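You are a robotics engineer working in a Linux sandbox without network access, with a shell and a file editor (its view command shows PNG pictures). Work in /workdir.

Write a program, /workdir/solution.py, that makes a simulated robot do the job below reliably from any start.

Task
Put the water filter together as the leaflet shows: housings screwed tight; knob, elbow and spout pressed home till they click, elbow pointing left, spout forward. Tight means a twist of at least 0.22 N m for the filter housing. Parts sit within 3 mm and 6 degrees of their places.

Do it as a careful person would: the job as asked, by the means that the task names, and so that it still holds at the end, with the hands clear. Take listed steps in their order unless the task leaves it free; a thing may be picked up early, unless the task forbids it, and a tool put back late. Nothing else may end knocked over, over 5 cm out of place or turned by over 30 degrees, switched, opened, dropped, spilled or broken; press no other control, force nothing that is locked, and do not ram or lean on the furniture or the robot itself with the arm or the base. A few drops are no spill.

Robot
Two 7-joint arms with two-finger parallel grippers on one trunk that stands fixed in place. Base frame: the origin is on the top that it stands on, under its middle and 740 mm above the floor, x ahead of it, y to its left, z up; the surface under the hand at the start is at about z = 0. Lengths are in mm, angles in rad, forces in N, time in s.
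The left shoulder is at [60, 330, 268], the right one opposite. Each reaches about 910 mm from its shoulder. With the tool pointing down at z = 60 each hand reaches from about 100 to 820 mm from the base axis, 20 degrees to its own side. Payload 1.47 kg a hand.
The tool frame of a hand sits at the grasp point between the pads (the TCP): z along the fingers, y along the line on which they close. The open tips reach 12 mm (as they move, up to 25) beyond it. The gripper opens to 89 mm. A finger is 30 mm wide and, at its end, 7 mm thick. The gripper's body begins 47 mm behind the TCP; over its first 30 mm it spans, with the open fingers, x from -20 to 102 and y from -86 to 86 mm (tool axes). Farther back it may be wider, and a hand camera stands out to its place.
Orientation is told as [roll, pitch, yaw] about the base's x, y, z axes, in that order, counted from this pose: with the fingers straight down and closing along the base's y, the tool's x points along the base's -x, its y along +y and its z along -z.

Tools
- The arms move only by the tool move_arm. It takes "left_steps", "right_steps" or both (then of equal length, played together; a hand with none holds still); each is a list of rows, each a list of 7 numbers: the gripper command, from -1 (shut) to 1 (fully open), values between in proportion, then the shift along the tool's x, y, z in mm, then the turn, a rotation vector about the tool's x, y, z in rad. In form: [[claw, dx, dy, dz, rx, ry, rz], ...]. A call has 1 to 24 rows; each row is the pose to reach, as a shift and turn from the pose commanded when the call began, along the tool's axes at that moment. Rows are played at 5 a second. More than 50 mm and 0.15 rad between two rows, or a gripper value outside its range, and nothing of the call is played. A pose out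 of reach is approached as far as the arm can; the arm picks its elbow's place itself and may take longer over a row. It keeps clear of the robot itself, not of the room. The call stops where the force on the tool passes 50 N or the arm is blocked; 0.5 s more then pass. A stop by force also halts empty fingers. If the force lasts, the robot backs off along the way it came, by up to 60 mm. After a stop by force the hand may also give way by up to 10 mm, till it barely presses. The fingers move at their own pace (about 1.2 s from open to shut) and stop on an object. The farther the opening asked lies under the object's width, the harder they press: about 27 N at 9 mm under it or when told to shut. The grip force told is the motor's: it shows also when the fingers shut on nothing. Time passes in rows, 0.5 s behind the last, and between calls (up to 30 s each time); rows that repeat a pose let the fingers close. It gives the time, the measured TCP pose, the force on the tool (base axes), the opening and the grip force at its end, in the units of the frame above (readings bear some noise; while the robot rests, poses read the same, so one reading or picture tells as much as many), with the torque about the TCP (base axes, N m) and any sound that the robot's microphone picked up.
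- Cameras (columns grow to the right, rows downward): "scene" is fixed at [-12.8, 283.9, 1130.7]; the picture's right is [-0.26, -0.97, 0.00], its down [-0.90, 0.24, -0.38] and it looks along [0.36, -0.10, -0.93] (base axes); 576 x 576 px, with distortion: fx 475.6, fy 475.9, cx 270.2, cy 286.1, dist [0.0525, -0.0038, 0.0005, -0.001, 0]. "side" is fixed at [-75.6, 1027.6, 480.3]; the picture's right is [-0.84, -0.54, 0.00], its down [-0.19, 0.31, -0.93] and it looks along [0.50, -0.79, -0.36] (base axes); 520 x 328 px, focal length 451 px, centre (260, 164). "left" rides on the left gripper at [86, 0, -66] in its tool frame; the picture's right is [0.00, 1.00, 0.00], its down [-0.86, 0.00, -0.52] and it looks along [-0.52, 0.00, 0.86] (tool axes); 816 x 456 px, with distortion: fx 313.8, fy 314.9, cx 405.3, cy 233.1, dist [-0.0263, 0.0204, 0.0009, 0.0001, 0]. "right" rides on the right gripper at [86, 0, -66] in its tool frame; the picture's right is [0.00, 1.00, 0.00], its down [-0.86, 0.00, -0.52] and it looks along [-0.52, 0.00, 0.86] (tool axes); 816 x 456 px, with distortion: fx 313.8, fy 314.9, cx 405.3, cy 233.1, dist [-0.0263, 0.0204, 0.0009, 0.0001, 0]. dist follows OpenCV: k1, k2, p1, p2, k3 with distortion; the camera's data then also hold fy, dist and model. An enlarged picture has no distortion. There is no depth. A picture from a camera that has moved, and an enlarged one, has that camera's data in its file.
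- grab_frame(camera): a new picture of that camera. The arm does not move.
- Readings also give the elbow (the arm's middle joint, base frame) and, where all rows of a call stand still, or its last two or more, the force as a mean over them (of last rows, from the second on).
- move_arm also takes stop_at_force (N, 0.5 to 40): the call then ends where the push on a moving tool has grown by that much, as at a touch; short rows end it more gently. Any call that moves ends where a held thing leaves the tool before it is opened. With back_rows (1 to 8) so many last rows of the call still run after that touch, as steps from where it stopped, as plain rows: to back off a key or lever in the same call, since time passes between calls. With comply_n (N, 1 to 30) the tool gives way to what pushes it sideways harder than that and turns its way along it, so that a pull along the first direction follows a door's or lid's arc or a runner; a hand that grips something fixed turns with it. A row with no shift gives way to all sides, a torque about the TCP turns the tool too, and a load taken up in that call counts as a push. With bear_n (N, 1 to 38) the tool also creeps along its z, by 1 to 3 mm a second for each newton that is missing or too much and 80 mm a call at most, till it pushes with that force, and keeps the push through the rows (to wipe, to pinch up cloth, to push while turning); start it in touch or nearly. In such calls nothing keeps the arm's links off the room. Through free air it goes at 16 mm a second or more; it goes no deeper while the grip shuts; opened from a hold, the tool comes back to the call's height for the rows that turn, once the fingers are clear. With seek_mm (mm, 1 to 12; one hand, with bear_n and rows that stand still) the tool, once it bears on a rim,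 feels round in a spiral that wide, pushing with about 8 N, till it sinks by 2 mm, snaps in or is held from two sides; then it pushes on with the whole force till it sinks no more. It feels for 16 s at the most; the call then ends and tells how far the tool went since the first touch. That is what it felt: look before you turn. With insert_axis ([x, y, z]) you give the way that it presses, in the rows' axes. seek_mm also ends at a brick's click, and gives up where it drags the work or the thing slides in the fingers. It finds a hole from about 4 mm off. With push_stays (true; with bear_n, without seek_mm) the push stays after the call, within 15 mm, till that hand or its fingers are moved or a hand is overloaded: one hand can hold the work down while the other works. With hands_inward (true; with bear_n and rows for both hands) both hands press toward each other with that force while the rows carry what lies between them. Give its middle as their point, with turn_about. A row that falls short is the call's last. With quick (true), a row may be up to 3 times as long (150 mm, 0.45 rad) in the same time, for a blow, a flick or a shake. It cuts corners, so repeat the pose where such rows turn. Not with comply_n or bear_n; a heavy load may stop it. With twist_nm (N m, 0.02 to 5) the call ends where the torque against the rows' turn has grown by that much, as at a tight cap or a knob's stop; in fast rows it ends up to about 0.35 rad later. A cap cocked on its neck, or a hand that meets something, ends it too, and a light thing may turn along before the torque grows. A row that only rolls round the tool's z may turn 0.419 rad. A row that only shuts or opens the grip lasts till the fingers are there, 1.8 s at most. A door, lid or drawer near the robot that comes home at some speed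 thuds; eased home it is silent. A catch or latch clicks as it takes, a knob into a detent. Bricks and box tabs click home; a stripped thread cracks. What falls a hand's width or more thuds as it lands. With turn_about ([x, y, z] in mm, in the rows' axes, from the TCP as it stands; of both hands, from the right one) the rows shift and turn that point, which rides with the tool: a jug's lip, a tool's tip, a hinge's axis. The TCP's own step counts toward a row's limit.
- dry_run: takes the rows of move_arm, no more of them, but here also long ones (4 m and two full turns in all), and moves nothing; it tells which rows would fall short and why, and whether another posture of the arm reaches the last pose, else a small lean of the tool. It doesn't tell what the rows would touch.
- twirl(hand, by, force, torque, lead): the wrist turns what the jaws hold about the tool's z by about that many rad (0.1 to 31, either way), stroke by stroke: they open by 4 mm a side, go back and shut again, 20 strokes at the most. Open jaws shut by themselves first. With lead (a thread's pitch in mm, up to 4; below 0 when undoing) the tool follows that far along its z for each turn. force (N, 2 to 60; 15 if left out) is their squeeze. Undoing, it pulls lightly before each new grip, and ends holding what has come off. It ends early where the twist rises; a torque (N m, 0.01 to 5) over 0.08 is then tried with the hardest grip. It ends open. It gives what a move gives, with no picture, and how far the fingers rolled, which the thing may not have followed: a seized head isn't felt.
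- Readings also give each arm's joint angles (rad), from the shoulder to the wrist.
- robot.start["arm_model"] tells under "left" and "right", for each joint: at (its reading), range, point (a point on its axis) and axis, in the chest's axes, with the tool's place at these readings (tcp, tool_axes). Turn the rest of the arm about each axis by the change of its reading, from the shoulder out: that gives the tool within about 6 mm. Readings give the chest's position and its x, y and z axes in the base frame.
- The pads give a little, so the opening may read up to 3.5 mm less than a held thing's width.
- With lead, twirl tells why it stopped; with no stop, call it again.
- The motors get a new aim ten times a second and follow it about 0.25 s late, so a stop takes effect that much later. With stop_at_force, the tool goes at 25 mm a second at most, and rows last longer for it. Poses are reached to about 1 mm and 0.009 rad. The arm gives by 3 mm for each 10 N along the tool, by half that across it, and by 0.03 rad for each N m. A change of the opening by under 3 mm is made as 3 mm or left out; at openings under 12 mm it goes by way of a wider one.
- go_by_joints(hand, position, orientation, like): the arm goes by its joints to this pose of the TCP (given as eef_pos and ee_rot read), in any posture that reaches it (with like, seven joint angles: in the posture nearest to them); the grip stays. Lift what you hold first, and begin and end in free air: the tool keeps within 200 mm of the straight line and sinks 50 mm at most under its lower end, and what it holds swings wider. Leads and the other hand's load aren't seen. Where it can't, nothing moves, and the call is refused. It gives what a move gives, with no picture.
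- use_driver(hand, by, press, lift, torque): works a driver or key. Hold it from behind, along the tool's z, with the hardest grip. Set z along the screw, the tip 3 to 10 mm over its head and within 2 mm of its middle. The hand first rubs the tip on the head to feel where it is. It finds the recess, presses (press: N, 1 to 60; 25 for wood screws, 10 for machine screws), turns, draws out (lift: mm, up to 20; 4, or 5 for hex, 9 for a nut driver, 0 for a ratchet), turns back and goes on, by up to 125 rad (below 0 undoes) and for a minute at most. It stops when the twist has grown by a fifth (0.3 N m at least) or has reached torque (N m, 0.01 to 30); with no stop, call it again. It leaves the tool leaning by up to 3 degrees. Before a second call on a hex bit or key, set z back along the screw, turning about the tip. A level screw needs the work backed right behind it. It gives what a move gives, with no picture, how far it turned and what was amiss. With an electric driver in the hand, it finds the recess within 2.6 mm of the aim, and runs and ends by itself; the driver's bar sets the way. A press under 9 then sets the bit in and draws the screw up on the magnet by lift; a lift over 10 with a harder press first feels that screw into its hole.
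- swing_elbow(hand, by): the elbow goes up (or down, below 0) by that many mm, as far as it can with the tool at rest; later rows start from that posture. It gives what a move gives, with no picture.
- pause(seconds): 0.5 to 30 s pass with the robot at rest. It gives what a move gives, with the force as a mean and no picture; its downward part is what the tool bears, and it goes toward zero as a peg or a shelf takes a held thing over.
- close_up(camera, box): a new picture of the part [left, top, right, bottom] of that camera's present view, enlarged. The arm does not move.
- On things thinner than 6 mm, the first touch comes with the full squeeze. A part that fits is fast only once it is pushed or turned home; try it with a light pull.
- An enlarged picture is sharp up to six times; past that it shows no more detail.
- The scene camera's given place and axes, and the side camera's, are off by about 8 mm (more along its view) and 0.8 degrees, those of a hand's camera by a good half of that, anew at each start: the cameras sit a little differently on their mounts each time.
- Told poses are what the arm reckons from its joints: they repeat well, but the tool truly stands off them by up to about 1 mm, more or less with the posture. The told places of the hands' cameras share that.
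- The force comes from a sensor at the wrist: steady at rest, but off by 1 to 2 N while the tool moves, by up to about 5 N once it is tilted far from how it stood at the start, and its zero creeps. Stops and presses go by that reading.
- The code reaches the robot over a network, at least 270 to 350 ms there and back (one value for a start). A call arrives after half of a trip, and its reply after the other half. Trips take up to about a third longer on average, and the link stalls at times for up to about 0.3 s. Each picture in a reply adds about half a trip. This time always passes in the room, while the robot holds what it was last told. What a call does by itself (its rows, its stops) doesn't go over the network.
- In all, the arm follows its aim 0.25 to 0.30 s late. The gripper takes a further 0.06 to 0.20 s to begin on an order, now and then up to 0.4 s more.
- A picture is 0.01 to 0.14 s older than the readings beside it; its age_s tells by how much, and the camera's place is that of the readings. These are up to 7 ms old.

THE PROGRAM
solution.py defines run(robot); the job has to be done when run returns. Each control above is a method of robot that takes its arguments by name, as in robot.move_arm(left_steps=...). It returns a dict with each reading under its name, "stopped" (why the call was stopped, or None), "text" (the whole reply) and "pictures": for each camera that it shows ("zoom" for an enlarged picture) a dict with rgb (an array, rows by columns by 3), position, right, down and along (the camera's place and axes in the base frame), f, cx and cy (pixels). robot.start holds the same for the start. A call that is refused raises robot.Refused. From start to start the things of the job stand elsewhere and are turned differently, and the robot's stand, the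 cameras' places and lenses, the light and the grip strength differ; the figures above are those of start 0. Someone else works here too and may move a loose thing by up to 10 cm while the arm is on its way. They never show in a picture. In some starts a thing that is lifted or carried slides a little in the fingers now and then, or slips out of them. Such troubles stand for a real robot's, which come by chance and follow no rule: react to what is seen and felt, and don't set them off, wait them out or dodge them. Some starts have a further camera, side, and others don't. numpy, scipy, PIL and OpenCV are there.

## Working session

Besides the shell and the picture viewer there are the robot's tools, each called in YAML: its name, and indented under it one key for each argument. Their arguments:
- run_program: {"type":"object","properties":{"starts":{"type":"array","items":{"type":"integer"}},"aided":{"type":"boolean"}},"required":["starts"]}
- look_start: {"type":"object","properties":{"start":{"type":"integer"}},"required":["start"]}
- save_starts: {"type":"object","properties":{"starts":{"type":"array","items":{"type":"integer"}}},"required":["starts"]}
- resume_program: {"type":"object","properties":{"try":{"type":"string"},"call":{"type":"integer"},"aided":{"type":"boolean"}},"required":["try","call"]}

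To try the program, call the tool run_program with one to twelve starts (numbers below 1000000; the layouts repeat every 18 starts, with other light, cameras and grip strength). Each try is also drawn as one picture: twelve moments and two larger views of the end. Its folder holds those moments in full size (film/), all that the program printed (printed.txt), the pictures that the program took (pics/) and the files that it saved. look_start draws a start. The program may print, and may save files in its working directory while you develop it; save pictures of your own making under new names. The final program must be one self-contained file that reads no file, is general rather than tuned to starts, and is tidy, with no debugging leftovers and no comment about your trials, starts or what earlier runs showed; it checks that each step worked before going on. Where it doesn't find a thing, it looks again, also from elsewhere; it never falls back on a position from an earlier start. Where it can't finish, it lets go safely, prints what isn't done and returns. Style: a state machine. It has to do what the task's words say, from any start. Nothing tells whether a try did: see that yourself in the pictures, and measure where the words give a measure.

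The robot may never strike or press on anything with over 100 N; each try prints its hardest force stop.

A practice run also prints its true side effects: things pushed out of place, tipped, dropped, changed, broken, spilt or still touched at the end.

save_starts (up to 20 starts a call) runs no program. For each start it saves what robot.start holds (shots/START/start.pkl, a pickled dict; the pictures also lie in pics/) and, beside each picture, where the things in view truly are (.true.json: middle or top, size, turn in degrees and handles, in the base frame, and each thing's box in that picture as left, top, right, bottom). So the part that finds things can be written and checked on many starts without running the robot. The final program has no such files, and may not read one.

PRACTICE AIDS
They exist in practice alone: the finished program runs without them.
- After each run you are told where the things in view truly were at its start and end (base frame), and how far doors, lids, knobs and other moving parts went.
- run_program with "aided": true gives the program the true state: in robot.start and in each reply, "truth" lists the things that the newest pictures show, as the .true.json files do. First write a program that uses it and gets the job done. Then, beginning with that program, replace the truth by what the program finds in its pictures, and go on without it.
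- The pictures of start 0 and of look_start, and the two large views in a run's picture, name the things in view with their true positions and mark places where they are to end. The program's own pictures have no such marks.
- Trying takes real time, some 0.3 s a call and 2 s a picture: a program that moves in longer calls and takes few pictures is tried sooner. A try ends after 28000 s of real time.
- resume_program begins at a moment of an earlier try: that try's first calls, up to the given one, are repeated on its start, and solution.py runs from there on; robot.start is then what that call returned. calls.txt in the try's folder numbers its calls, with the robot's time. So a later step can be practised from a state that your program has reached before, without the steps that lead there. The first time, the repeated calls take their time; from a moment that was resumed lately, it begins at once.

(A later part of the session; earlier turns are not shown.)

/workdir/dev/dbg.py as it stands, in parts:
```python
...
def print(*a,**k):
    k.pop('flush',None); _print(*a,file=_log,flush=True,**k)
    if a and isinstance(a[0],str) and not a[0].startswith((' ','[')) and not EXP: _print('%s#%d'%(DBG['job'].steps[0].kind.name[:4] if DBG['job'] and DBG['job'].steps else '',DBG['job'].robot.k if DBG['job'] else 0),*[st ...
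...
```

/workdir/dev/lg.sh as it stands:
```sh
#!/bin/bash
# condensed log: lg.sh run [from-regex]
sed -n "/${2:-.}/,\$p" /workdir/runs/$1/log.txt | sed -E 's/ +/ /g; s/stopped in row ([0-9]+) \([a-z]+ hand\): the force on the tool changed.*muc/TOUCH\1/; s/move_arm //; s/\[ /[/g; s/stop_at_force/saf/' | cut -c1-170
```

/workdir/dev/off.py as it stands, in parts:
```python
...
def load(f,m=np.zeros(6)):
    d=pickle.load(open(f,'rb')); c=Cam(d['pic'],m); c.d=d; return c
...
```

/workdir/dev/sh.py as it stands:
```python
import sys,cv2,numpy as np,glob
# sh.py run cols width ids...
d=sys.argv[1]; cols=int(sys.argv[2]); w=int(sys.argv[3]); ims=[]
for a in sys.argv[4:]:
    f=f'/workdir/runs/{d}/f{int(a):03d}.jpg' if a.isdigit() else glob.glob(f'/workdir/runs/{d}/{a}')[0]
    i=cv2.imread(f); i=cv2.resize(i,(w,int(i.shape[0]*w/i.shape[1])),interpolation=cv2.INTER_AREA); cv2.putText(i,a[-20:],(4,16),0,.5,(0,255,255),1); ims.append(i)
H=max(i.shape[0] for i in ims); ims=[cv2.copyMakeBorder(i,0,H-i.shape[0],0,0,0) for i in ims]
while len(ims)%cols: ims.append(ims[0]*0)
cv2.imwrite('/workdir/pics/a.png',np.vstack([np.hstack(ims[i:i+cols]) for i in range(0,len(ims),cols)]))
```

View /workdir/pics/a.png

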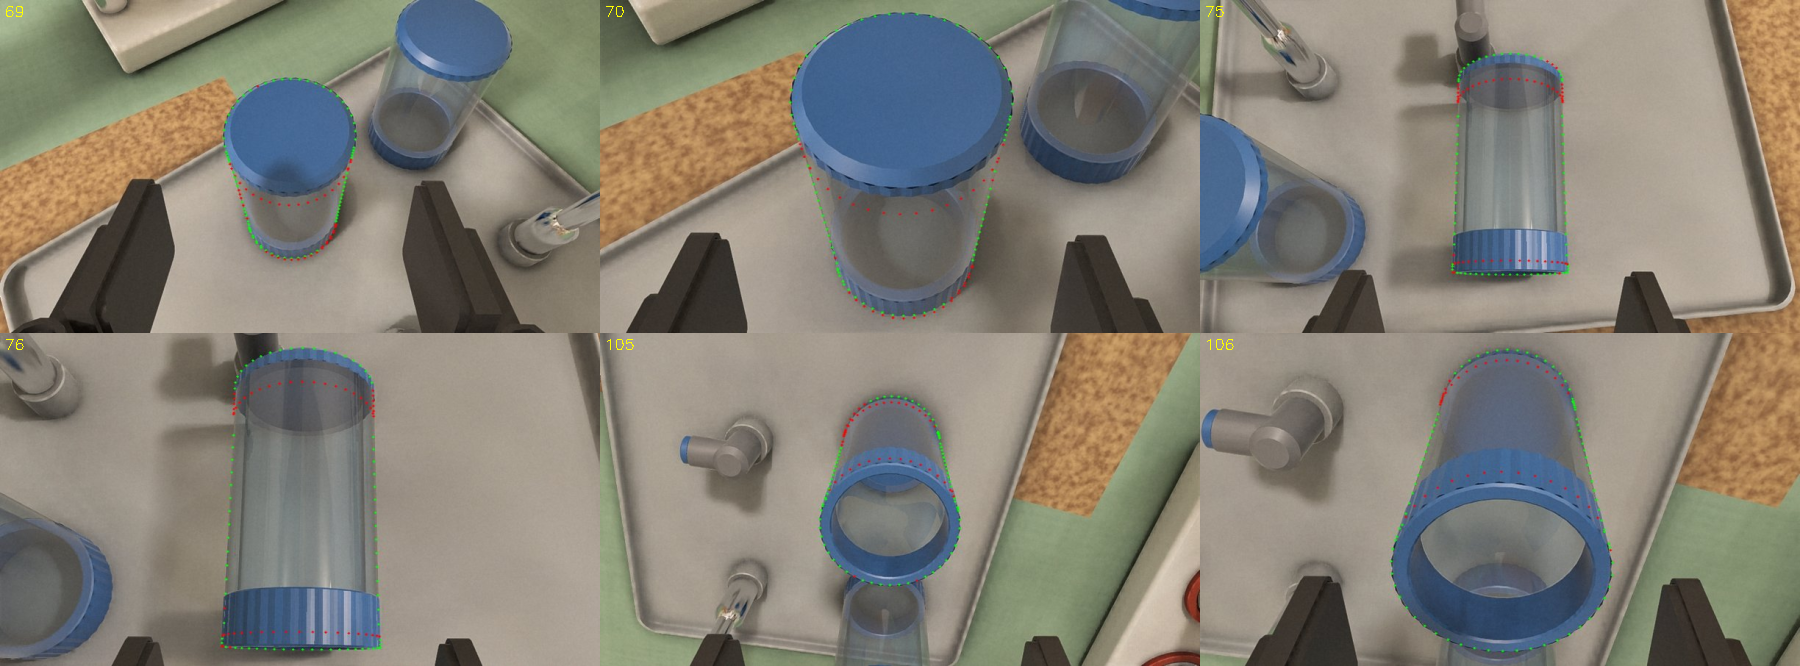

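```bash
cd /workdir/dev; ./lg.sh 024_start19 '^\[7[0-9][0-9] .*CHOOSE.*spout' | head -75
```

```text
[733 t1348 cpu93] CHOOSE right spout
 chose right spout [347.8 -686.4 19.4] [0.5 0.2 -96.8] grip cost 0.0 rise 51.0
[733 t1348 cpu93] APPROACH right spout
 fit 121 find_again m0.60 n92 moved [-0.9 2.4 -0. ] [0.6 0.7 0.3] -> [342.9 -712.2 87.1] [-0.3 0.7 -96.5]
 fit 122 find_again m0.70 n104 moved [-0. -0.2 -0.6] [0.1 -0.1 0.2] -> [342.9 -712.4 86.5] [-0.1 0.8 -96.2]
[740 t1361 cpu94] GRIP right spout
 #742 {'saf': 6} at [346.1 -685.6 152.1] op 24.3 F[-0.2 -0.3 0.5] T[0.02, -0.03, 0.01] 
[745 t1371 cpu94] CARRY right spout
 to base [501.1 -212.2 48.1] [-0.1 -0. -66.5]
[746 t1374 cpu94] ALIGN right spout
 fit 123 find_again m0.61 n269 moved [0.2 -1.1 -1.2] [-0.3 0. 0.1] -> [372.2 -284.9 -1.2] [-0.2 0.1 23.7]
 fit 124 measure_hold m0.66 n78 moved [0.3 -0.1 -0.8] [1. 0.5 0.5] -> [502.2 -213.3 236. ] [0.1 1.1 -66. ]
 fit 125 find_again m0.55 n199 moved [-0. 0.3 -0.2] [-0. 0.1 -0.1] -> [372.2 -284.6 -0.2] [-0. 0.1 23.6]
 fit 126 measure_hold m0.49 n62 moved [-0.4 0.3 -0.7] [1.4 0.5 0.2] -> [500. -210.7 191.6] [-0.4 1.5 -65.8]
 fit 127 measure_hold m0.54 n67 moved [-0.1 -0.1 -0.8] [-0. -0.1 0.1] -> [500.2 -211.1 191.5] [-0.5 -0. -65.9]
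 fit 128 measure_hold m0.62 n71 moved [-0.5 -0.3 1.6] [-1.6 -1. -0.6] -> [499.8 -211.3 179.9] [-0.3 -1.9 -66.6]
[756 t1385 cpu94] PRESS right spout
 #757 {'saf': 5} at [501.7 -213.1 208.8] op 9.9 F[-0.4 0. -0.6] T[-0.01, -0.05, 0.01] 
 #758 {'saf': 5} at [502.1 -213.3 196.9] op 9.9 F[0. 0. -0.4] T[-0.01, 0.01, 0.02] 
 #759 {'saf': 17} at [503.1 -213. 193.9] op 9.9 F[-2. -0.5 11.4] T[-0.03, 0.23, 0.02] 
 #761 {'saf': 24} at [505.1 -212.9 193.6] op 9.9 F[-3.1 -1.6 21.9] T[-0.12, 0.41, 0.08] 
[762 t1396 cpu94] RELEASE right spout
[765 t1401 cpu94] VERIFY right spout
 fit 129 find_again m0.23 n42 moved [0.7 1.5 -0.5] [2.6 -0.3 -4.8] -> [513.4 -237.2 114.9] [1.1 2.3 -71.1]
verify: the spout is not where it was
[767 t1403 cpu95] RECOVER right spout
[767 t1403 cpu95] SURVEY right spout
 survey 4 3 views
 found base [372.8 -284.3 0.9] [0.1 0. 23.6] True T [372. -284. 31.]
[779 t1429 cpu96] MAKE_ROOM right spout
[779 t1429 cpu96] INSPECT right spout
 closely 130 spout False [501.3 -212.8 47.7] [-0.1 -0. -66.4] -> [501.3 -212.8 47.7] [-0.1 -0. -66.4] true [514. -238. 129.]
inspect: the spout is not where it was
[787 t1449 cpu98] RECOVER right spout
[788 t1451 cpu98] SURVEY right spout
 survey 5 3 views
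 found base [372.9 -284.4 1.5] [0.1 -0. 23.6] True T [372. -284. 31.]
 found spout [540.3 -291.1 2.2] [90.2 -0.4 -59.1] False T [488. -342. 29.]
[799 t1473 cpu101] MAKE_ROOM right spout
[799 t1473 cpu101] INSPECT right spout
 closely 131 spout True [540.3 -291.1 2.2] [90.2 -0.4 -59.1] -> [546. -293.7 -1. ] [89.5 -6. -62.7] true [488. -342. 29.]
[809 t1498 cpu104] CHOOSE right spout
choose: there is no room to take the spout
[809 t1498 cpu104] RECOVER right spout
[810 t1501 cpu104] SURVEY right spout
 survey 6 2 views
 found base [372.5 -284.3 1.5] [0.2 -0.1 23.6] True T [372. -284. 31.]
[819 t1519 cpu105] MAKE_ROOM right spout
[819 t1519 cpu105] INSPECT right spout
[819 t1519 cpu105] CHOOSE right spout
choose: there is no room to take the spout
[819 t1519 cpu105] RECOVER right spout
[820 t1521 cpu105] SURVEY right spout
 survey 7 2 views
 found base [372.5 -284.4 1.3] [0.2 -0.1 23.6] True T [372. -284. 31.]
[830 t1540 cpu106] MAKE_ROOM right spout
[830 t1540 cpu106] INSPECT right spout
[830 t1540 cpu106] CHOOSE right spout
choose: there is no room to take the spout
[830 t1540 cpu106] RECOVER right spout
[831 t1542 cpu106] SURVEY right spout
 survey 8 2 views
 found base [372.5 -284.3 1.2] [0.2 -0.1 23.6] True T [372. -284. 31.]
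[841 t1562 cpu107] MAKE_ROOM right spout
[841 t1562 cpu107] INSPECT right spout
[841 t1562 cpu107] CHOOSE right spout
choose: there is no room to take the spout
[841 t1562 cpu107] RECOVER right spout
[842 t1564 cpu107] SURVEY right spout
 survey 9 2 views
 found base [372.5 -284.3 1. ] [0.2 -0.1 23.6] True T [372. -284. 31.]
[852 t1583 cpu108] MAKE_ROOM right spout
[852 t1583 cpu108] INSPECT right spout
[852 t1583 cpu108] CHOOSE right spout
choose: there is no room to take the spout
```

```bash
cd /workdir/dev; ./lg.sh 024_start29 '^\[6[0-9][0-9] .*CHOOSE.*spout' | head -130 | cut -c1-140
```

```text
[635 t1147 cpu83] CHOOSE right spout
 chose right spout [348.7 -593.1 18.3] [-0.5 0.9 -82.1] grip cost 5.0 rise 66.0
[635 t1147 cpu84] APPROACH right spout
 fit 104 find_again m0.80 n108 moved [-1.3 -0.8 -0. ] [0.2 0.8 -0.4] -> [352. -622.8 85.7] [-1.2 1.2 -82.5]
 fit 105 find_again m0.68 n92 moved [1.2 0.6 -0.2] [-0.4 -0.9 0.4] -> [353.2 -622.1 85.4] [-0.4 0.7 -82.1]
[644 t1162 cpu84] GRIP right spout
 #646 {'saf': 6} at [349.9 -600.7 148.6] op 23.7 F[0.7 -0.6 -0.8] T[0.16, 0.06, 0.05] 
[649 t1172 cpu84] CARRY right spout
 to base [577.9 -301.1 48.9] [-0.1 -0. -113.6]
[650 t1174 cpu84] ALIGN right spout
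 fit 106 find_again m0.52 n264 moved [-0.1 -0.6 -0.5] [-0.1 0.1 0.1] -> [437.4 -255.5 -0.5] [-0.1 0.1 -23.6]
 fit 107 measure_hold m0.71 n79 moved [0.4 0.3 -0.4] [1.5 -0.7 -0.3] -> [578.7 -300.7 237.1] [-0.1 1.5 -113.8]
 fit 108 find_again m0.55 n227 moved [-0.2 0.2 -0.2] [0. 0.2 -0.1] -> [437.3 -255.3 -0.2] [-0. 0.2 -23.7]
 fit 109 measure_hold m0.59 n65 moved [-0. -0.1 -0.5] [1.7 -1.2 0.2] -> [578. -301.4 193.6] [0.3 1.8 -113.6]
[660 t1185 cpu85] PRESS right spout
 #661 {'saf': 5} at [575.6 -306.6 193.8] op 10.0 F[0.3 -0.2 -1.3] T[0.08, -0.03, 0.02] 
 #662 {'saf': 5} at [576.3 -306.8 191.1] op 10.0 F[0.5 -0.5 -0.6] T[0.13, 0.01, 0.04] TOUCH6 
 fit 110 measure_hold m0.62 n69 moved [-0.3 -0.5 0.1] [0.2 -0.3 0.9] -> [578.5 -302.1 178.7] [-0.1 0.4 -112.7]
 #667 {'saf': 3} at [575.5 -306. 191.2] op 10.0 F[0.2 -0.5 -0.4] T[0.12, 0.02, 0.03] TOUCH4 
 #670 {'saf': 3} at [575.4 -307.8 191.2] op 10.0 F[0.5 -0.3 -0.4] T[0.09, 0.01, 0.03] TOUCH5 
 #673 {'saf': 3} at [576.7 -305.1 191.1] op 10.0 F[0.4 -0.6 -0.6] T[0.15, 0.03, 0.04] TOUCH5 
 #676 {'saf': 3} at [577. -307.2 191.1] op 10.0 F[0.4 -0.5 -0.9] T[0.13, 0.0, 0.03] TOUCH5 
 #679 {'saf': 3} at [575. -305.3 191.4] op 10.0 F[0.4 -0.5 -0.7] T[0.15, 0.0, 0.03] TOUCH5 
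 #682 {'saf': 3} at [577.6 -306.1 191.2] op 10.0 F[0.5 -0.4 -0.6] T[0.12, -0.01, 0.03] TOUCH4 
 #685 {'saf': 3} at [574.2 -306.4 191.3] op 10.0 F[0.7 -0.4 -0.4] T[0.12, 0.07, 0.05] TOUCH5 
 #688 {'saf': 3} at [574.6 -309.1 191. ] op 10.0 F[0.6 -0.5 -0.7] T[0.14, 0.02, 0.04] TOUCH5 
 #691 {'saf': 3} at [577.6 -303.7 191.2] op 10.0 F[0.8 -0.8 -0.7] T[0.18, -0.01, 0.05] TOUCH4 
 #694 {'saf': 3} at [576.1 -308.8 191.3] op 10.0 F[0.6 -0.2 -0.8] T[0.12, 0.03, 0.03] TOUCH4 
 #697 {'saf': 3} at [575.4 -303.7 191.3] op 10.0 F[0.6 -0.5 -0.7] T[0.12, 0.03, 0.05] TOUCH4 
 #700 {'saf': 3} at [578.5 -304.6 190.9] op 10.0 F[0.3 -0.5 -0.4] T[0.12, -0.02, 0.02] TOUCH5 
 #703 {'saf': 3} at [573.6 -307.7 191.2] op 10.0 F[0.6 -0.6 -0.5] T[0.17, -0.03, 0.04] TOUCH4 
 #706 {'saf': 3} at [574. -310.8 191.2] op 10.0 F[0.4 -0.5 -0.5] T[0.13, 0.0, 0.03] TOUCH4 
 #709 {'saf': 3} at [578.4 -302.1 191. ] op 10.0 F[0.2 -0.8 -0.7] T[0.21, -0.06, 0.03] TOUCH4 
 #712 {'saf': 3} at [578. -307.6 191.1] op 10.0 F[0.5 -0.7 -0.8] T[0.17, -0.01, 0.04] TOUCH5 
 #715 {'saf': 3} at [573.5 -305.1 191.2] op 10.0 F[0.4 -0.3 -0.5] T[0.12, 0.01, 0.03] TOUCH5 
 #716 {'saf': 7} at [574. -305.4 191.4] op 10.0 F[0.4 -0.2 -0.4] T[0.14, 0.06, 0.04] TOUCH5 
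press: the spout does not go in
[716 t1259 cpu85] RECOVER right spout
[717 t1260 cpu85] CARRY right spout
 to base [577.7 -301.5 47.3] [-0.2 -0. -113.7]
[719 t1264 cpu85] ALIGN right spout
 fit 111 find_again m0.53 n273 moved [0. -0.1 -0.7] [-0.1 0.2 0.1] -> [437.3 -255.4 -0.7] [-0.1 0.1 -23.6]
 fit 112 measure_hold m0.64 n73 moved [-0.3 -0.2 0.5] [-1.4 1.4 -1.5] -> [577.6 -302. 236.6] [-1. -1.9 -115.2]
 fit 113 find_again m0.52 n213 moved [0. -0.3 -0.5] [0. 0.2 -0.1] -> [437.3 -255.7 -0.5] [-0.1 0.2 -23.6]
 fit 114 measure_hold m0.61 n71 moved [0.3 0.5 0.4] [1.4 -0.5 -0.3] -> [578.7 -300.6 193.7] [-0.2 1.5 -113.9]
[729 t1274 cpu86] PRESS right spout
 #730 {'saf': 5} at [575.7 -306.4 193.4] op 10.0 F[0.5 -0.1 -1.9] T[0.11, -0.02, 0.03] 
 #731 {'saf': 5} at [576. -306.5 191.1] op 10.0 F[0.7 -0.4 -0.6] T[0.12, 0.05, 0.05] TOUCH5 
 fit 115 measure_hold m0.65 n74 moved [0.5 0.7 0.5] [2.1 -1.1 -0.2] -> [578.7 -300.8 180.1] [-0.1 2.2 -113.6]
 #736 {'saf': 3} at [575.6 -307.8 191.4] op 10.0 F[0. -0.4 -0.4] T[0.11, -0.01, 0.02] TOUCH5 
 #739 {'saf': 3} at [574.8 -307.7 191.1] op 10.0 F[0.4 -0.3 -0.8] T[0.14, -0.04, 0.02] TOUCH4 
 #742 {'saf': 3} at [576.7 -306.2 191.4] op 10.0 F[0.6 -0.2 -0.6] T[0.1, 0.02, 0.04] TOUCH5 
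 #745 {'saf': 3} at [576.3 -308.2 191. ] op 10.0 F[0.2 -0.4 -0.9] T[0.14, -0.07, 0.02] TOUCH4 
 #748 {'saf': 3} at [574.7 -306.3 191.2] op 10.0 F[0.5 -0.2 -1. ] T[0.12, -0.02, 0.02] TOUCH5 
 #751 {'saf': 3} at [576.7 -306.8 191.1] op 10.0 F[0.4 -0.4 -0.8] T[0.11, -0.07, 0.02] TOUCH3 
 #754 {'saf': 3} at [574.2 -307.2 191.1] op 10.0 F[0.4 -0.4 -0.7] T[0.11, 0.01, 0.03] TOUCH5 
 #757 {'saf': 3} at [574.6 -310.3 190.3] op 10.0 F[0.1 -0.7 -1.6] T[0.17, -0.06, 0.02] TOUCH5 
 #760 {'saf': 3} at [576.8 -304.4 191. ] op 10.0 F[0.5 -0.4 -0.4] T[0.14, 0.01, 0.03] TOUCH4 
 #763 {'saf': 3} at [576.1 -309.6 190.3] op 10.0 F[0.6 -0.5 -1.8] T[0.15, 0.02, 0.04] TOUCH5 
 #766 {'saf': 3} at [575.1 -305.1 191. ] op 10.0 F[0.5 -0.4 -1. ] T[0.14, 0.0, 0.03] TOUCH4 
 #769 {'saf': 3} at [577.5 -305.6 191.2] op 10.0 F[0.3 -0.2 -0.4] T[0.1, -0.07, 0.01] TOUCH4 
 #772 {'saf': 3} at [573.3 -308.7 180.5] op 10.0 F[0.1 -0.7 -1.6] T[0.12, -0.04, 0.02] 
 #773 {'saf': 17} at [574.3 -309.1 177.6] op 10.0 F[-2.5 -0.1 9.4] T[0.24, 0.24, 0.03] 
 #775 {'saf': 24} at [575.3 -308.4 174.8] op 10.0 F[-2. 1.1 15.8] T[0.35, 0.31, 0.04] 
[776 t1338 cpu86] RELEASE right spout
[779 t1344 cpu86] VERIFY right spout
 fit 116 find_again m0.47 n71 moved [1. 3.3 -0.6] [-0.9 2.9 -2.7] -> [567.7 -324.4 114.2] [-2.4 -2.1 -116.3]
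verify: the spout is not home
[781 t1345 cpu86] RECOVER right spout
[781 t1345 cpu86] SURVEY right spout
 survey 2 1 views
 found base [438.5 -254.7 -0.4] [-0. 0.2 -23.6] True T [438. -256. 31.]
 found spout [251.7 92.3 9.6] [89.9 -0.1 91.5] False T [562. -332. 121.]
[785 t1352 cpu88] MAKE_ROOM right spout
[785 t1352 cpu88] INSPECT right spout
 closely 117 spout True [251.7 92.3 9.6] [89.9 -0.1 91.5] -> [271.2 113.9 5.9] [87.2 1.1 89.8] true [562. -332. 121.]
[800 t1383 cpu90] CHOOSE left spout
choose: there is no room to take the spout
[800 t1383 cpu90] RECOVER left spout
[801 t1386 cpu90] SURVEY left spout
 survey 3 3 views
 found spout [271.5 112.5 7.7] [87.1 1. 90.3] False T [562. -332. 121.]
[813 t1414 cpu91] MAKE_ROOM left spout
[813 t1414 cpu91] INSPECT left spout
 closely 118 spout True [271.5 112.5 7.7] [87.1 1. 90.3] -> [225.6 112.4 8.3] [87.9 -2. 90.2] true [562. -332. 121.]
[824 t1439 cpu93] CHOOSE left spout
choose: there is no room to take the spout
[824 t1439 cpu93] RECOVER left spout
[825 t1442 cpu93] SURVEY left spout
 survey 4 3 views
 found spout [227.7 115.4 5.4] [88.2 -2.4 89.7] False T [562. -332. 121.]
[837 t1463 cpu94] MAKE_ROOM left spout
[837 t1463 cpu94] INSPECT left spout
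 closely 119 spout True [227.7 115.4 5.4] [88.2 -2.4 89.7] -> [227.7 112.7 7.6] [89.4 -3.3 90.3] true [562. -332. 121.]
[848 t1488 cpu96] CHOOSE left spout
choose: there is no room to take the spout
[848 t1488 cpu96] RECOVER left spout
[849 t1491 cpu96] SURVEY left spout
 survey 5 3 views
 found spout [228.9 114.7 5.5] [89.3 -3.4 90.6] False T [562. -332. 121.]
[862 t1518 cpu97] MAKE_ROOM left spout
[862 t1518 cpu97] INSPECT left spout
 closely 120 spout True [228.9 114.7 5.5] [89.3 -3.4 90.6] -> [217.4 112.1 10.1] [89.5 -1.3 90.4] true [562. -332. 121.]
[873 t1543 cpu99] CHOOSE left spout
choose: there is no room to take the spout
[873 t1543 cpu99] RECOVER left spout
[874 t1546 cpu99] SURVEY left spout
 survey 6 3 views
 found spout [208.7 116.2 10.6] [90. 0. 90.3] False T [562. -332. 121.]
[887 t1573 cpu102] MAKE_ROOM left spout
[887 t1573 cpu102] INSPECT left spout
 closely 121 spout True [208.7 116.2 10.6] [90. 0. 90.3] -> [183.1 111.6 10. ] [89.8 0.1 90.4] true [562. -332. 121.]
[898 t1600 cpu105] CHOOSE left spout
choose: there is no room to take the spout
[898 t1600 cpu105] RECOVER left spout
[899 t1603 cpu105] SURVEY left spout
 survey 7 3 views
 found spout [277.1 100.9 6.9] [89.3 -0. 90.9] False T [562. -332. 121.]
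[910 t1628 cpu108] MAKE_ROOM left spout
[910 t1628 cpu108] INSPECT left spout
 closely 122 spout True [277.1 100.9 6.9] [89.3 -0. 90.9] -> [380.2 114.1 6.8] [-89.3 -0.9 90.6] true [562. -332. 121.]
[923 t1662 cpu110] CHOOSE left spout
choose: there is no room to take the spout
[923 t1662 cpu111] RECOVER left spout
[924 t1665 cpu111] SURVEY left spout
 survey 8 3 views
 found spout [250.6 99. 11.4] [-90.2 0.2 90.5] False T [490. -385. 48.]
[935 t1685 cpu114] MAKE_ROOM left spout
[935 t1685 cpu114] INSPECT left spout
 closely 123 spout True [250.6 99. 11.4] [-90.2 0.2 90.5] -> [244.5 100.9 4.6] [-89.2 -3.3 90.5] true [490. -385. 48.]
```

```bash
cd /workdir/dev; python3 sh.py 024_start29 3 640 105 107 108 109 110 116; cp ../pics/a.png ../pics/b.png; python3 sh.py 024_start19 3 640 122 124 125 126 128 129
```

```text
(no output)
```

View /workdir/pics/b.png

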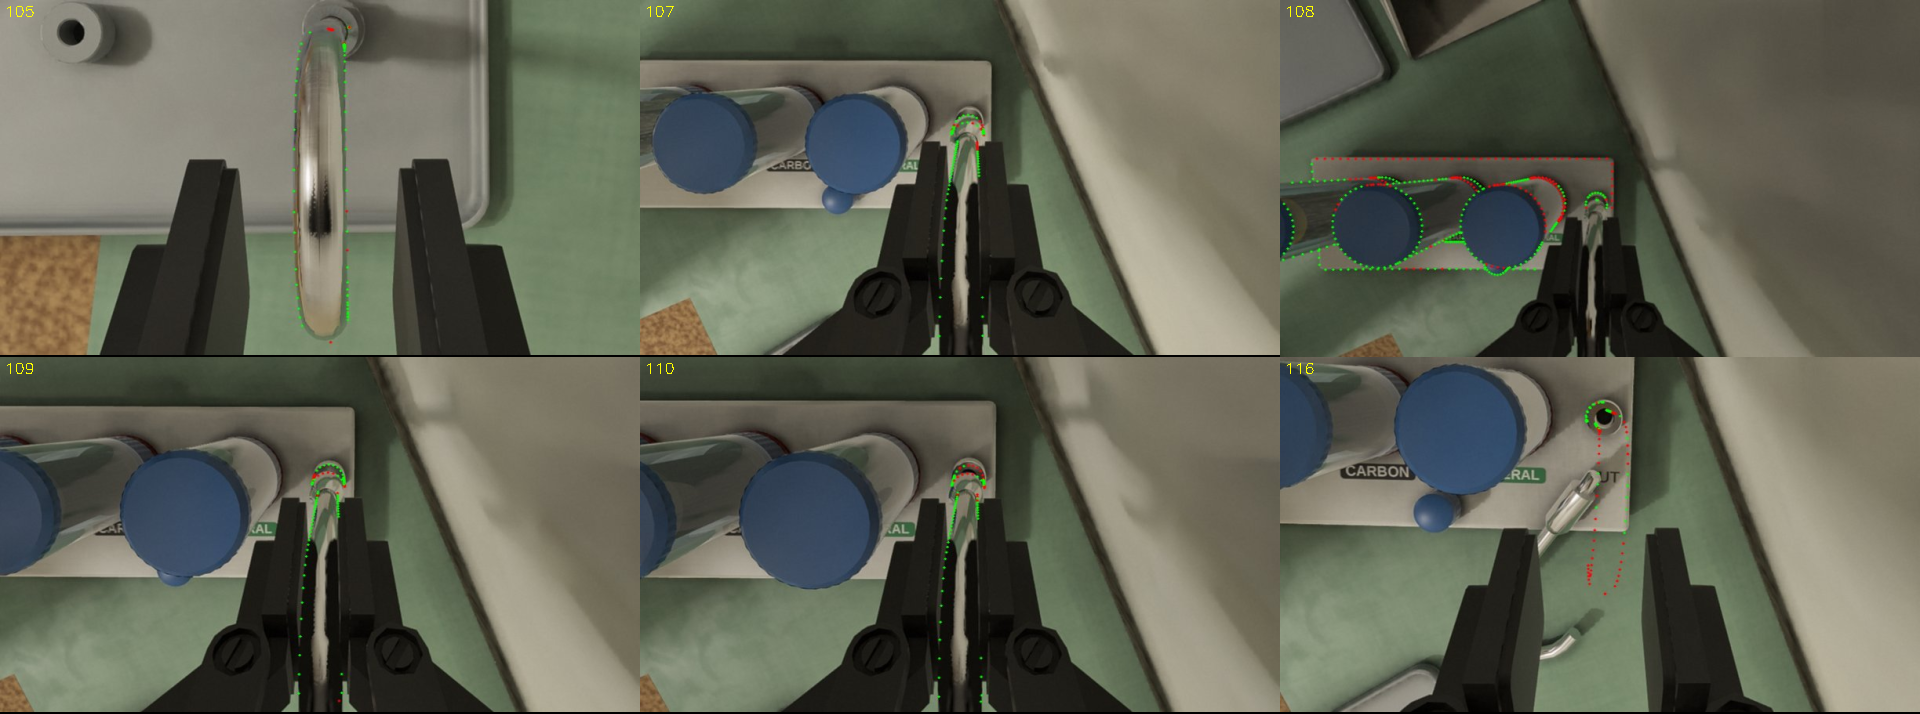

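View /workdir/pics/a.png

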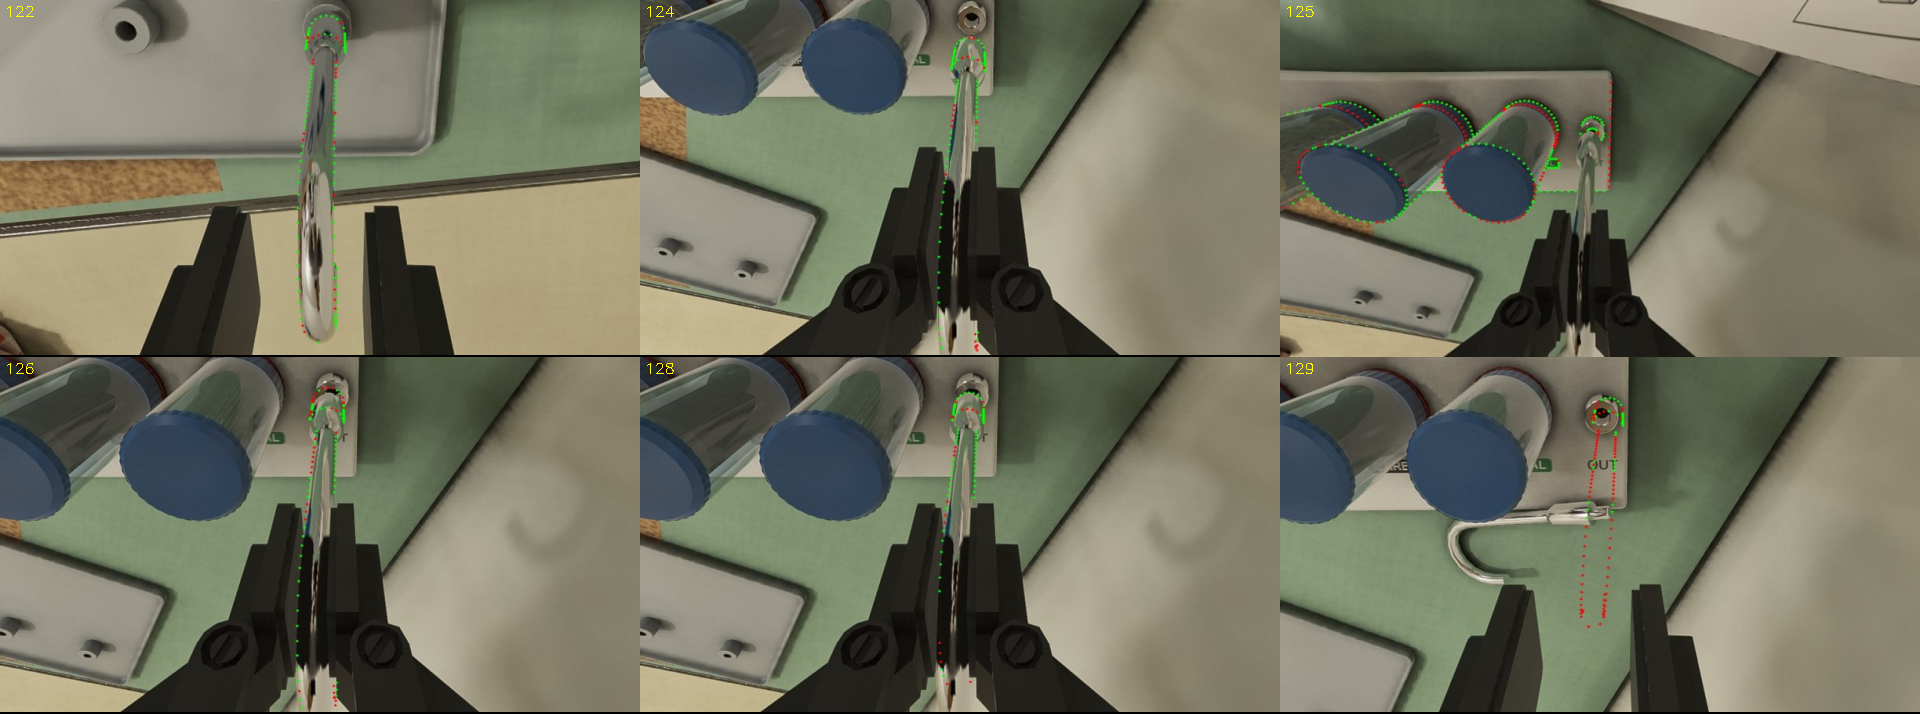

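```bash
cd /workdir/dev; ./lg.sh 024_start28 '^\[6[0-9][0-9] .*CHOOSE.*elbow' | grep -v '^\[' | head -70 | cut -c1-140; python3 - <<'E'
import json,glob
for f in glob.glob('/workdir/shots/0/pics/*scene*.true.json'):
    for t in json.load(open(f))['things']:
        if 'spout' in t['name'] or 'knob' in t['name']: print(t)
E
```

```text
 chose right elbow [247.6 -621.5 19.4] [0.5 -0.1 -92. ] grip cost 0.0 rise 30.0
 fit 96 find_again m0.45 n48 moved [0. -0.3 -0.4] [0.1 0.1 -1.6] -> [247.3 -630.5 27. ] [0.4 0.1 -93.7]
 fit 97 find_again m0.48 n45 moved [-0.2 0.2 -0.4] [0.1 0.1 -0.2] -> [247. -630.3 26.6] [0.3 0.1 -93.9]
 #626 {'saf': 6} at [247.4 -621.8 55.1] op 32.0 F[-1.2 -0.3 0.2] T[0.04, -0.16, 0.01] 
 to holder [248.4 -624.1 20.5] [-0. -0. -138.8]
 fit 98 find_again m0.53 n43 moved [-1.1 2.6 -0.2] [-0. -0. 0.] -> [247.3 -621.5 20.3] [-0. -0. -93.8]
 fit 99 measure_hold m0.52 n48 moved [-1.1 -1. 0.6] [1.7 -2.1 0.3] -> [247.6 -624.8 110. ] [0.1 2.6 -138.3]
 fit 100 measure_hold m0.52 n48 moved [-1.2 -1.1 0.6] [2.1 -2.2 0.1] -> [247.5 -624.9 110. ] [-0.1 2.9 -138.5]
 fit 101 measure_hold m0.56 n51 moved [-1.3 -1.3 13.4] [0.4 -0.2 -0.1] -> [247.4 -625.1 108.8] [-0.2 0.3 -138.7]
 fit 102 find_again m0.62 n44 moved [0.1 0. -0.2] [-0. -0. 0.] -> [247.4 -621.4 20.1] [-0. -0. -93.8]
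 fit 103 measure_hold m0.49 n46 moved [-0.1 -0.1 0. ] [0.2 -0.3 0.1] -> [247.1 -621.4 66.1] [0. 0.5 -138.8]
 fit 104 measure_hold m0.49 n46 moved [-0.1 -0.1 0. ] [0.2 -0.4 0. ] -> [247.1 -621.4 66.1] [0. 0.5 -138.9]
 fit 105 measure_hold m0.51 n45 moved [-2.4 -2.2 10.6] [2.1 -2.1 1. ] -> [244.8 -623.5 62.7] [-0.2 3.1 -137.9]
 #641 {'saf': 5} at [249.4 -620.6 70.8] op 18.0 F[-0.8 0.5 -0.2] T[-0.08, -0.11, 0.02] 
 #642 {'saf': 5} at [249.3 -620.1 58.6] op 18.0 F[-1.1 -0.3 -0.1] T[0.0, -0.13, 0.02] 
 #643 {'saf': 4} at [249.2 -620.2 55.5] op 18.0 F[-0.9 -0.4 -0.4] T[-0.01, -0.15, 0.02] TOUCH6 
 chose right elbow [247.4 -621.4 20.1] [-0. -0. -138.8] grip cost 6 rise 31.0
 fit 106 find_again m0.61 n53 moved [0.5 -0.1 -0.1] [0.1 0.1 0.2] -> [241.4 -627.3 28. ] [-0.1 -0. -138.6]
 fit 107 find_again m0.60 n52 moved [0.1 0.5 -0.7] [0.1 0.2 0.1] -> [241.4 -626.8 27.3] [-0.3 -0.2 -138.4]
 #656 {'saf': 6} at [234.7 -644.4 56.3] op 31.6 F[0.5 0. 0.3] T[-0.02, 0.07, 0.05] 
 to base [210.5 -349.9 47. ] [0.3 -0. -142.5]
 fit 108 find_again m0.74 n133 moved [0.1 0.8 0.1] [-0. 0. -0.1] -> [335.9 -271. 0.1] [-0. 0. 37.4]
 fit 109 measure_hold m0.25 n22 moved [0.6 0.3 0.4] [0.2 -0.1 0.4] -> [196.4 -360.5 136.1] [0.3 0.3 -142. ]
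 fit 110 measure_hold m0.25 n22 moved [0.6 0.4 0.3] [0.2 -0.2 0.1] -> [196.5 -360.4 136. ] [0.3 0.4 -142.4]
 fit 111 measure_hold m0.15 n13 moved [3.6 -0.7 6.1] [2.3 -2.8 -2.1] -> [199.5 -361.5 127.8] [0.2 3.8 -144.6]
 fit 112 find_again m0.67 n33 moved [0.2 -0. 0.2] [-0. 0. 0.1] -> [336.1 -271. 0.2] [-0. 0. 37.4]
 fit 113 measure_hold m0.44 n29 moved [0.2 0.7 -0.5] [0.1 -0.4 0.9] -> [196.7 -358.6 94.4] [0.3 0.4 -141.7]
 fit 114 measure_hold m0.43 n29 moved [0.4 1.1 -0.9] [0.3 -0.7 0.6] -> [196.9 -358.2 94. ] [0.3 0.7 -142. ]
 fit 115 measure_hold m0.18 n15 moved [4.3 -0.7 6.2] [-0.3 0.5 -0.6] -> [200.8 -360. 87.1] [0. -0.6 -143.3]
 #672 {'saf': 5} at [195. -372.3 99.5] op 16.0 F[0.3 0.6 0.4] T[-0.12, 0.04, 0.06] 
 #673 {'saf': 5} at [195.5 -371.5 96.3] op 16.0 F[0.2 1.7 -0.1] T[-0.07, -0.03, 0.04] TOUCH5 
 fit 116 measure_hold m0.41 n28 moved [-0.2 -0.1 0.6] [0.5 -1. 0.1] -> [196.6 -359.8 79.7] [0. 1.2 -142.2]
 fit 117 measure_hold m0.42 n28 moved [-0.2 -0. 0.6] [0.6 -1.1 0. ] -> [196.6 -359.8 79.6] [-0. 1.4 -142.4]
 fit 118 measure_hold m0.11 n11 moved [2.4 -1. 5.6] [3.8 -5.3 -2.2] -> [199.2 -360.7 70.7] [-0.1 6.7 -144.5]
 #676 {'bear_n': 9, 'seek_mm': 4} at [194.9 -369.8 83.5] op 15.6 F[0.9 0.4 0.3] T[0.04, 0.1, 0.0] stopped in row 2 (right hand): it sank and
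 #677 {'saf': 17} at [195.2 -370.1 83.5] op 16.0 F[1. 0.2 0.9] T[0.04, 0.11, -0.07] TOUCH6 
 fit 119 find_again m0.59 n49 moved [0.2 -0.5 -0.6] [-1.1 -0.2 -3.4] -> [204.2 -355. 55.7] [1. -0.5 -145.9]
 chose right spout [348.1 -629.7 21.8] [0.3 0.8 -94.5] grip cost 0.0 rise 51.0
 fit 120 find_again m0.65 n99 moved [-0.7 -0.9 -0.2] [0.4 0.5 0.1] -> [344.8 -659.7 89. ] [-0.2 1.1 -94.4]
 fit 121 find_again m0.70 n103 moved [-0. -0.4 -0.3] [0.8 -0.2 0.6] -> [344.8 -660.1 88.8] [-0.1 1.9 -93.8]
 #691 {'saf': 6} at [346.8 -634.9 155. ] op 24.0 F[-0.8 0.2 -0.4] T[-0.03, -0.09, 0.01] 
 to base [444.3 -170.5 48.1] [-0. -0. -52.6]
 fit 122 find_again m0.69 n319 moved [-1.1 -0.5 -0.7] [-0.2 0.1 -0.1] -> [335.1 -271.5 -0.7] [-0.1 0.2 37.4]
 fit 123 measure_hold m0.62 n81 moved [-0.2 -0.3 -1.6] [0.8 0.5 0.6] -> [443.9 -171.3 235.4] [-0.2 0.9 -52. ]
 fit 124 find_again m0.67 n261 moved [0.6 -0.1 -0.9] [-0.1 0. -0. ] -> [335.6 -271.6 -0.9] [-0.1 0.1 37.4]
 fit 125 measure_hold m0.56 n73 moved [0.1 -0.2 -1.2] [-0.1 -0.1 -0.2] -> [444.3 -169.9 191.6] [0.2 -0.3 -52.7]
 #706 {'saf': 5} at [444.9 -170.5 197.7] op 10.0 F[-0.6 0. -0.1] T[0.01, -0.06, 0.02] 
 #707 {'saf': 5} at [444.6 -170.7 185.8] op 10.0 F[-0.7 -0.1 -0.9] T[0.08, -0.12, 0.02] 
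 #708 {'saf': 17} at [446.2 -169.8 184. ] op 10.0 F[-2.8 -0.5 13.4] T[-0.12, 0.23, 0.02] 
 #710 {'saf': 24} at [445.2 -171.3 182.3] op 10.0 F[-9.5 -6.3 24.3] T[-0.02, 0.15, -0.01] ['snap']
 fit 126 find_again m0.66 n102 moved [-0.4 0.1 -0.3] [0.8 0.7 -1.1] -> [460.8 -193.4 114.4] [-0.2 1. -53.7]
 rss 268
{'name': 'filter spout', 'centre': [451.0, -315.0, 88.0], 'size': [18.0, 74.0, 165.0], 'yaw': -2.0, 'tilt': 2, 'foot_top_z': [4.0, 171.0], 'box': [423, 206, 471, 244]}
{'name': 'flow knob', 'centre': [89.0, -187.0, 9.0], 'size': [25.0, 25.0, 18.0], 'yaw': 145.0, 'tilt': 0, 'foot_top_z': [0.0, 18.0], 'box': [438, 378, 452, 390]}
```

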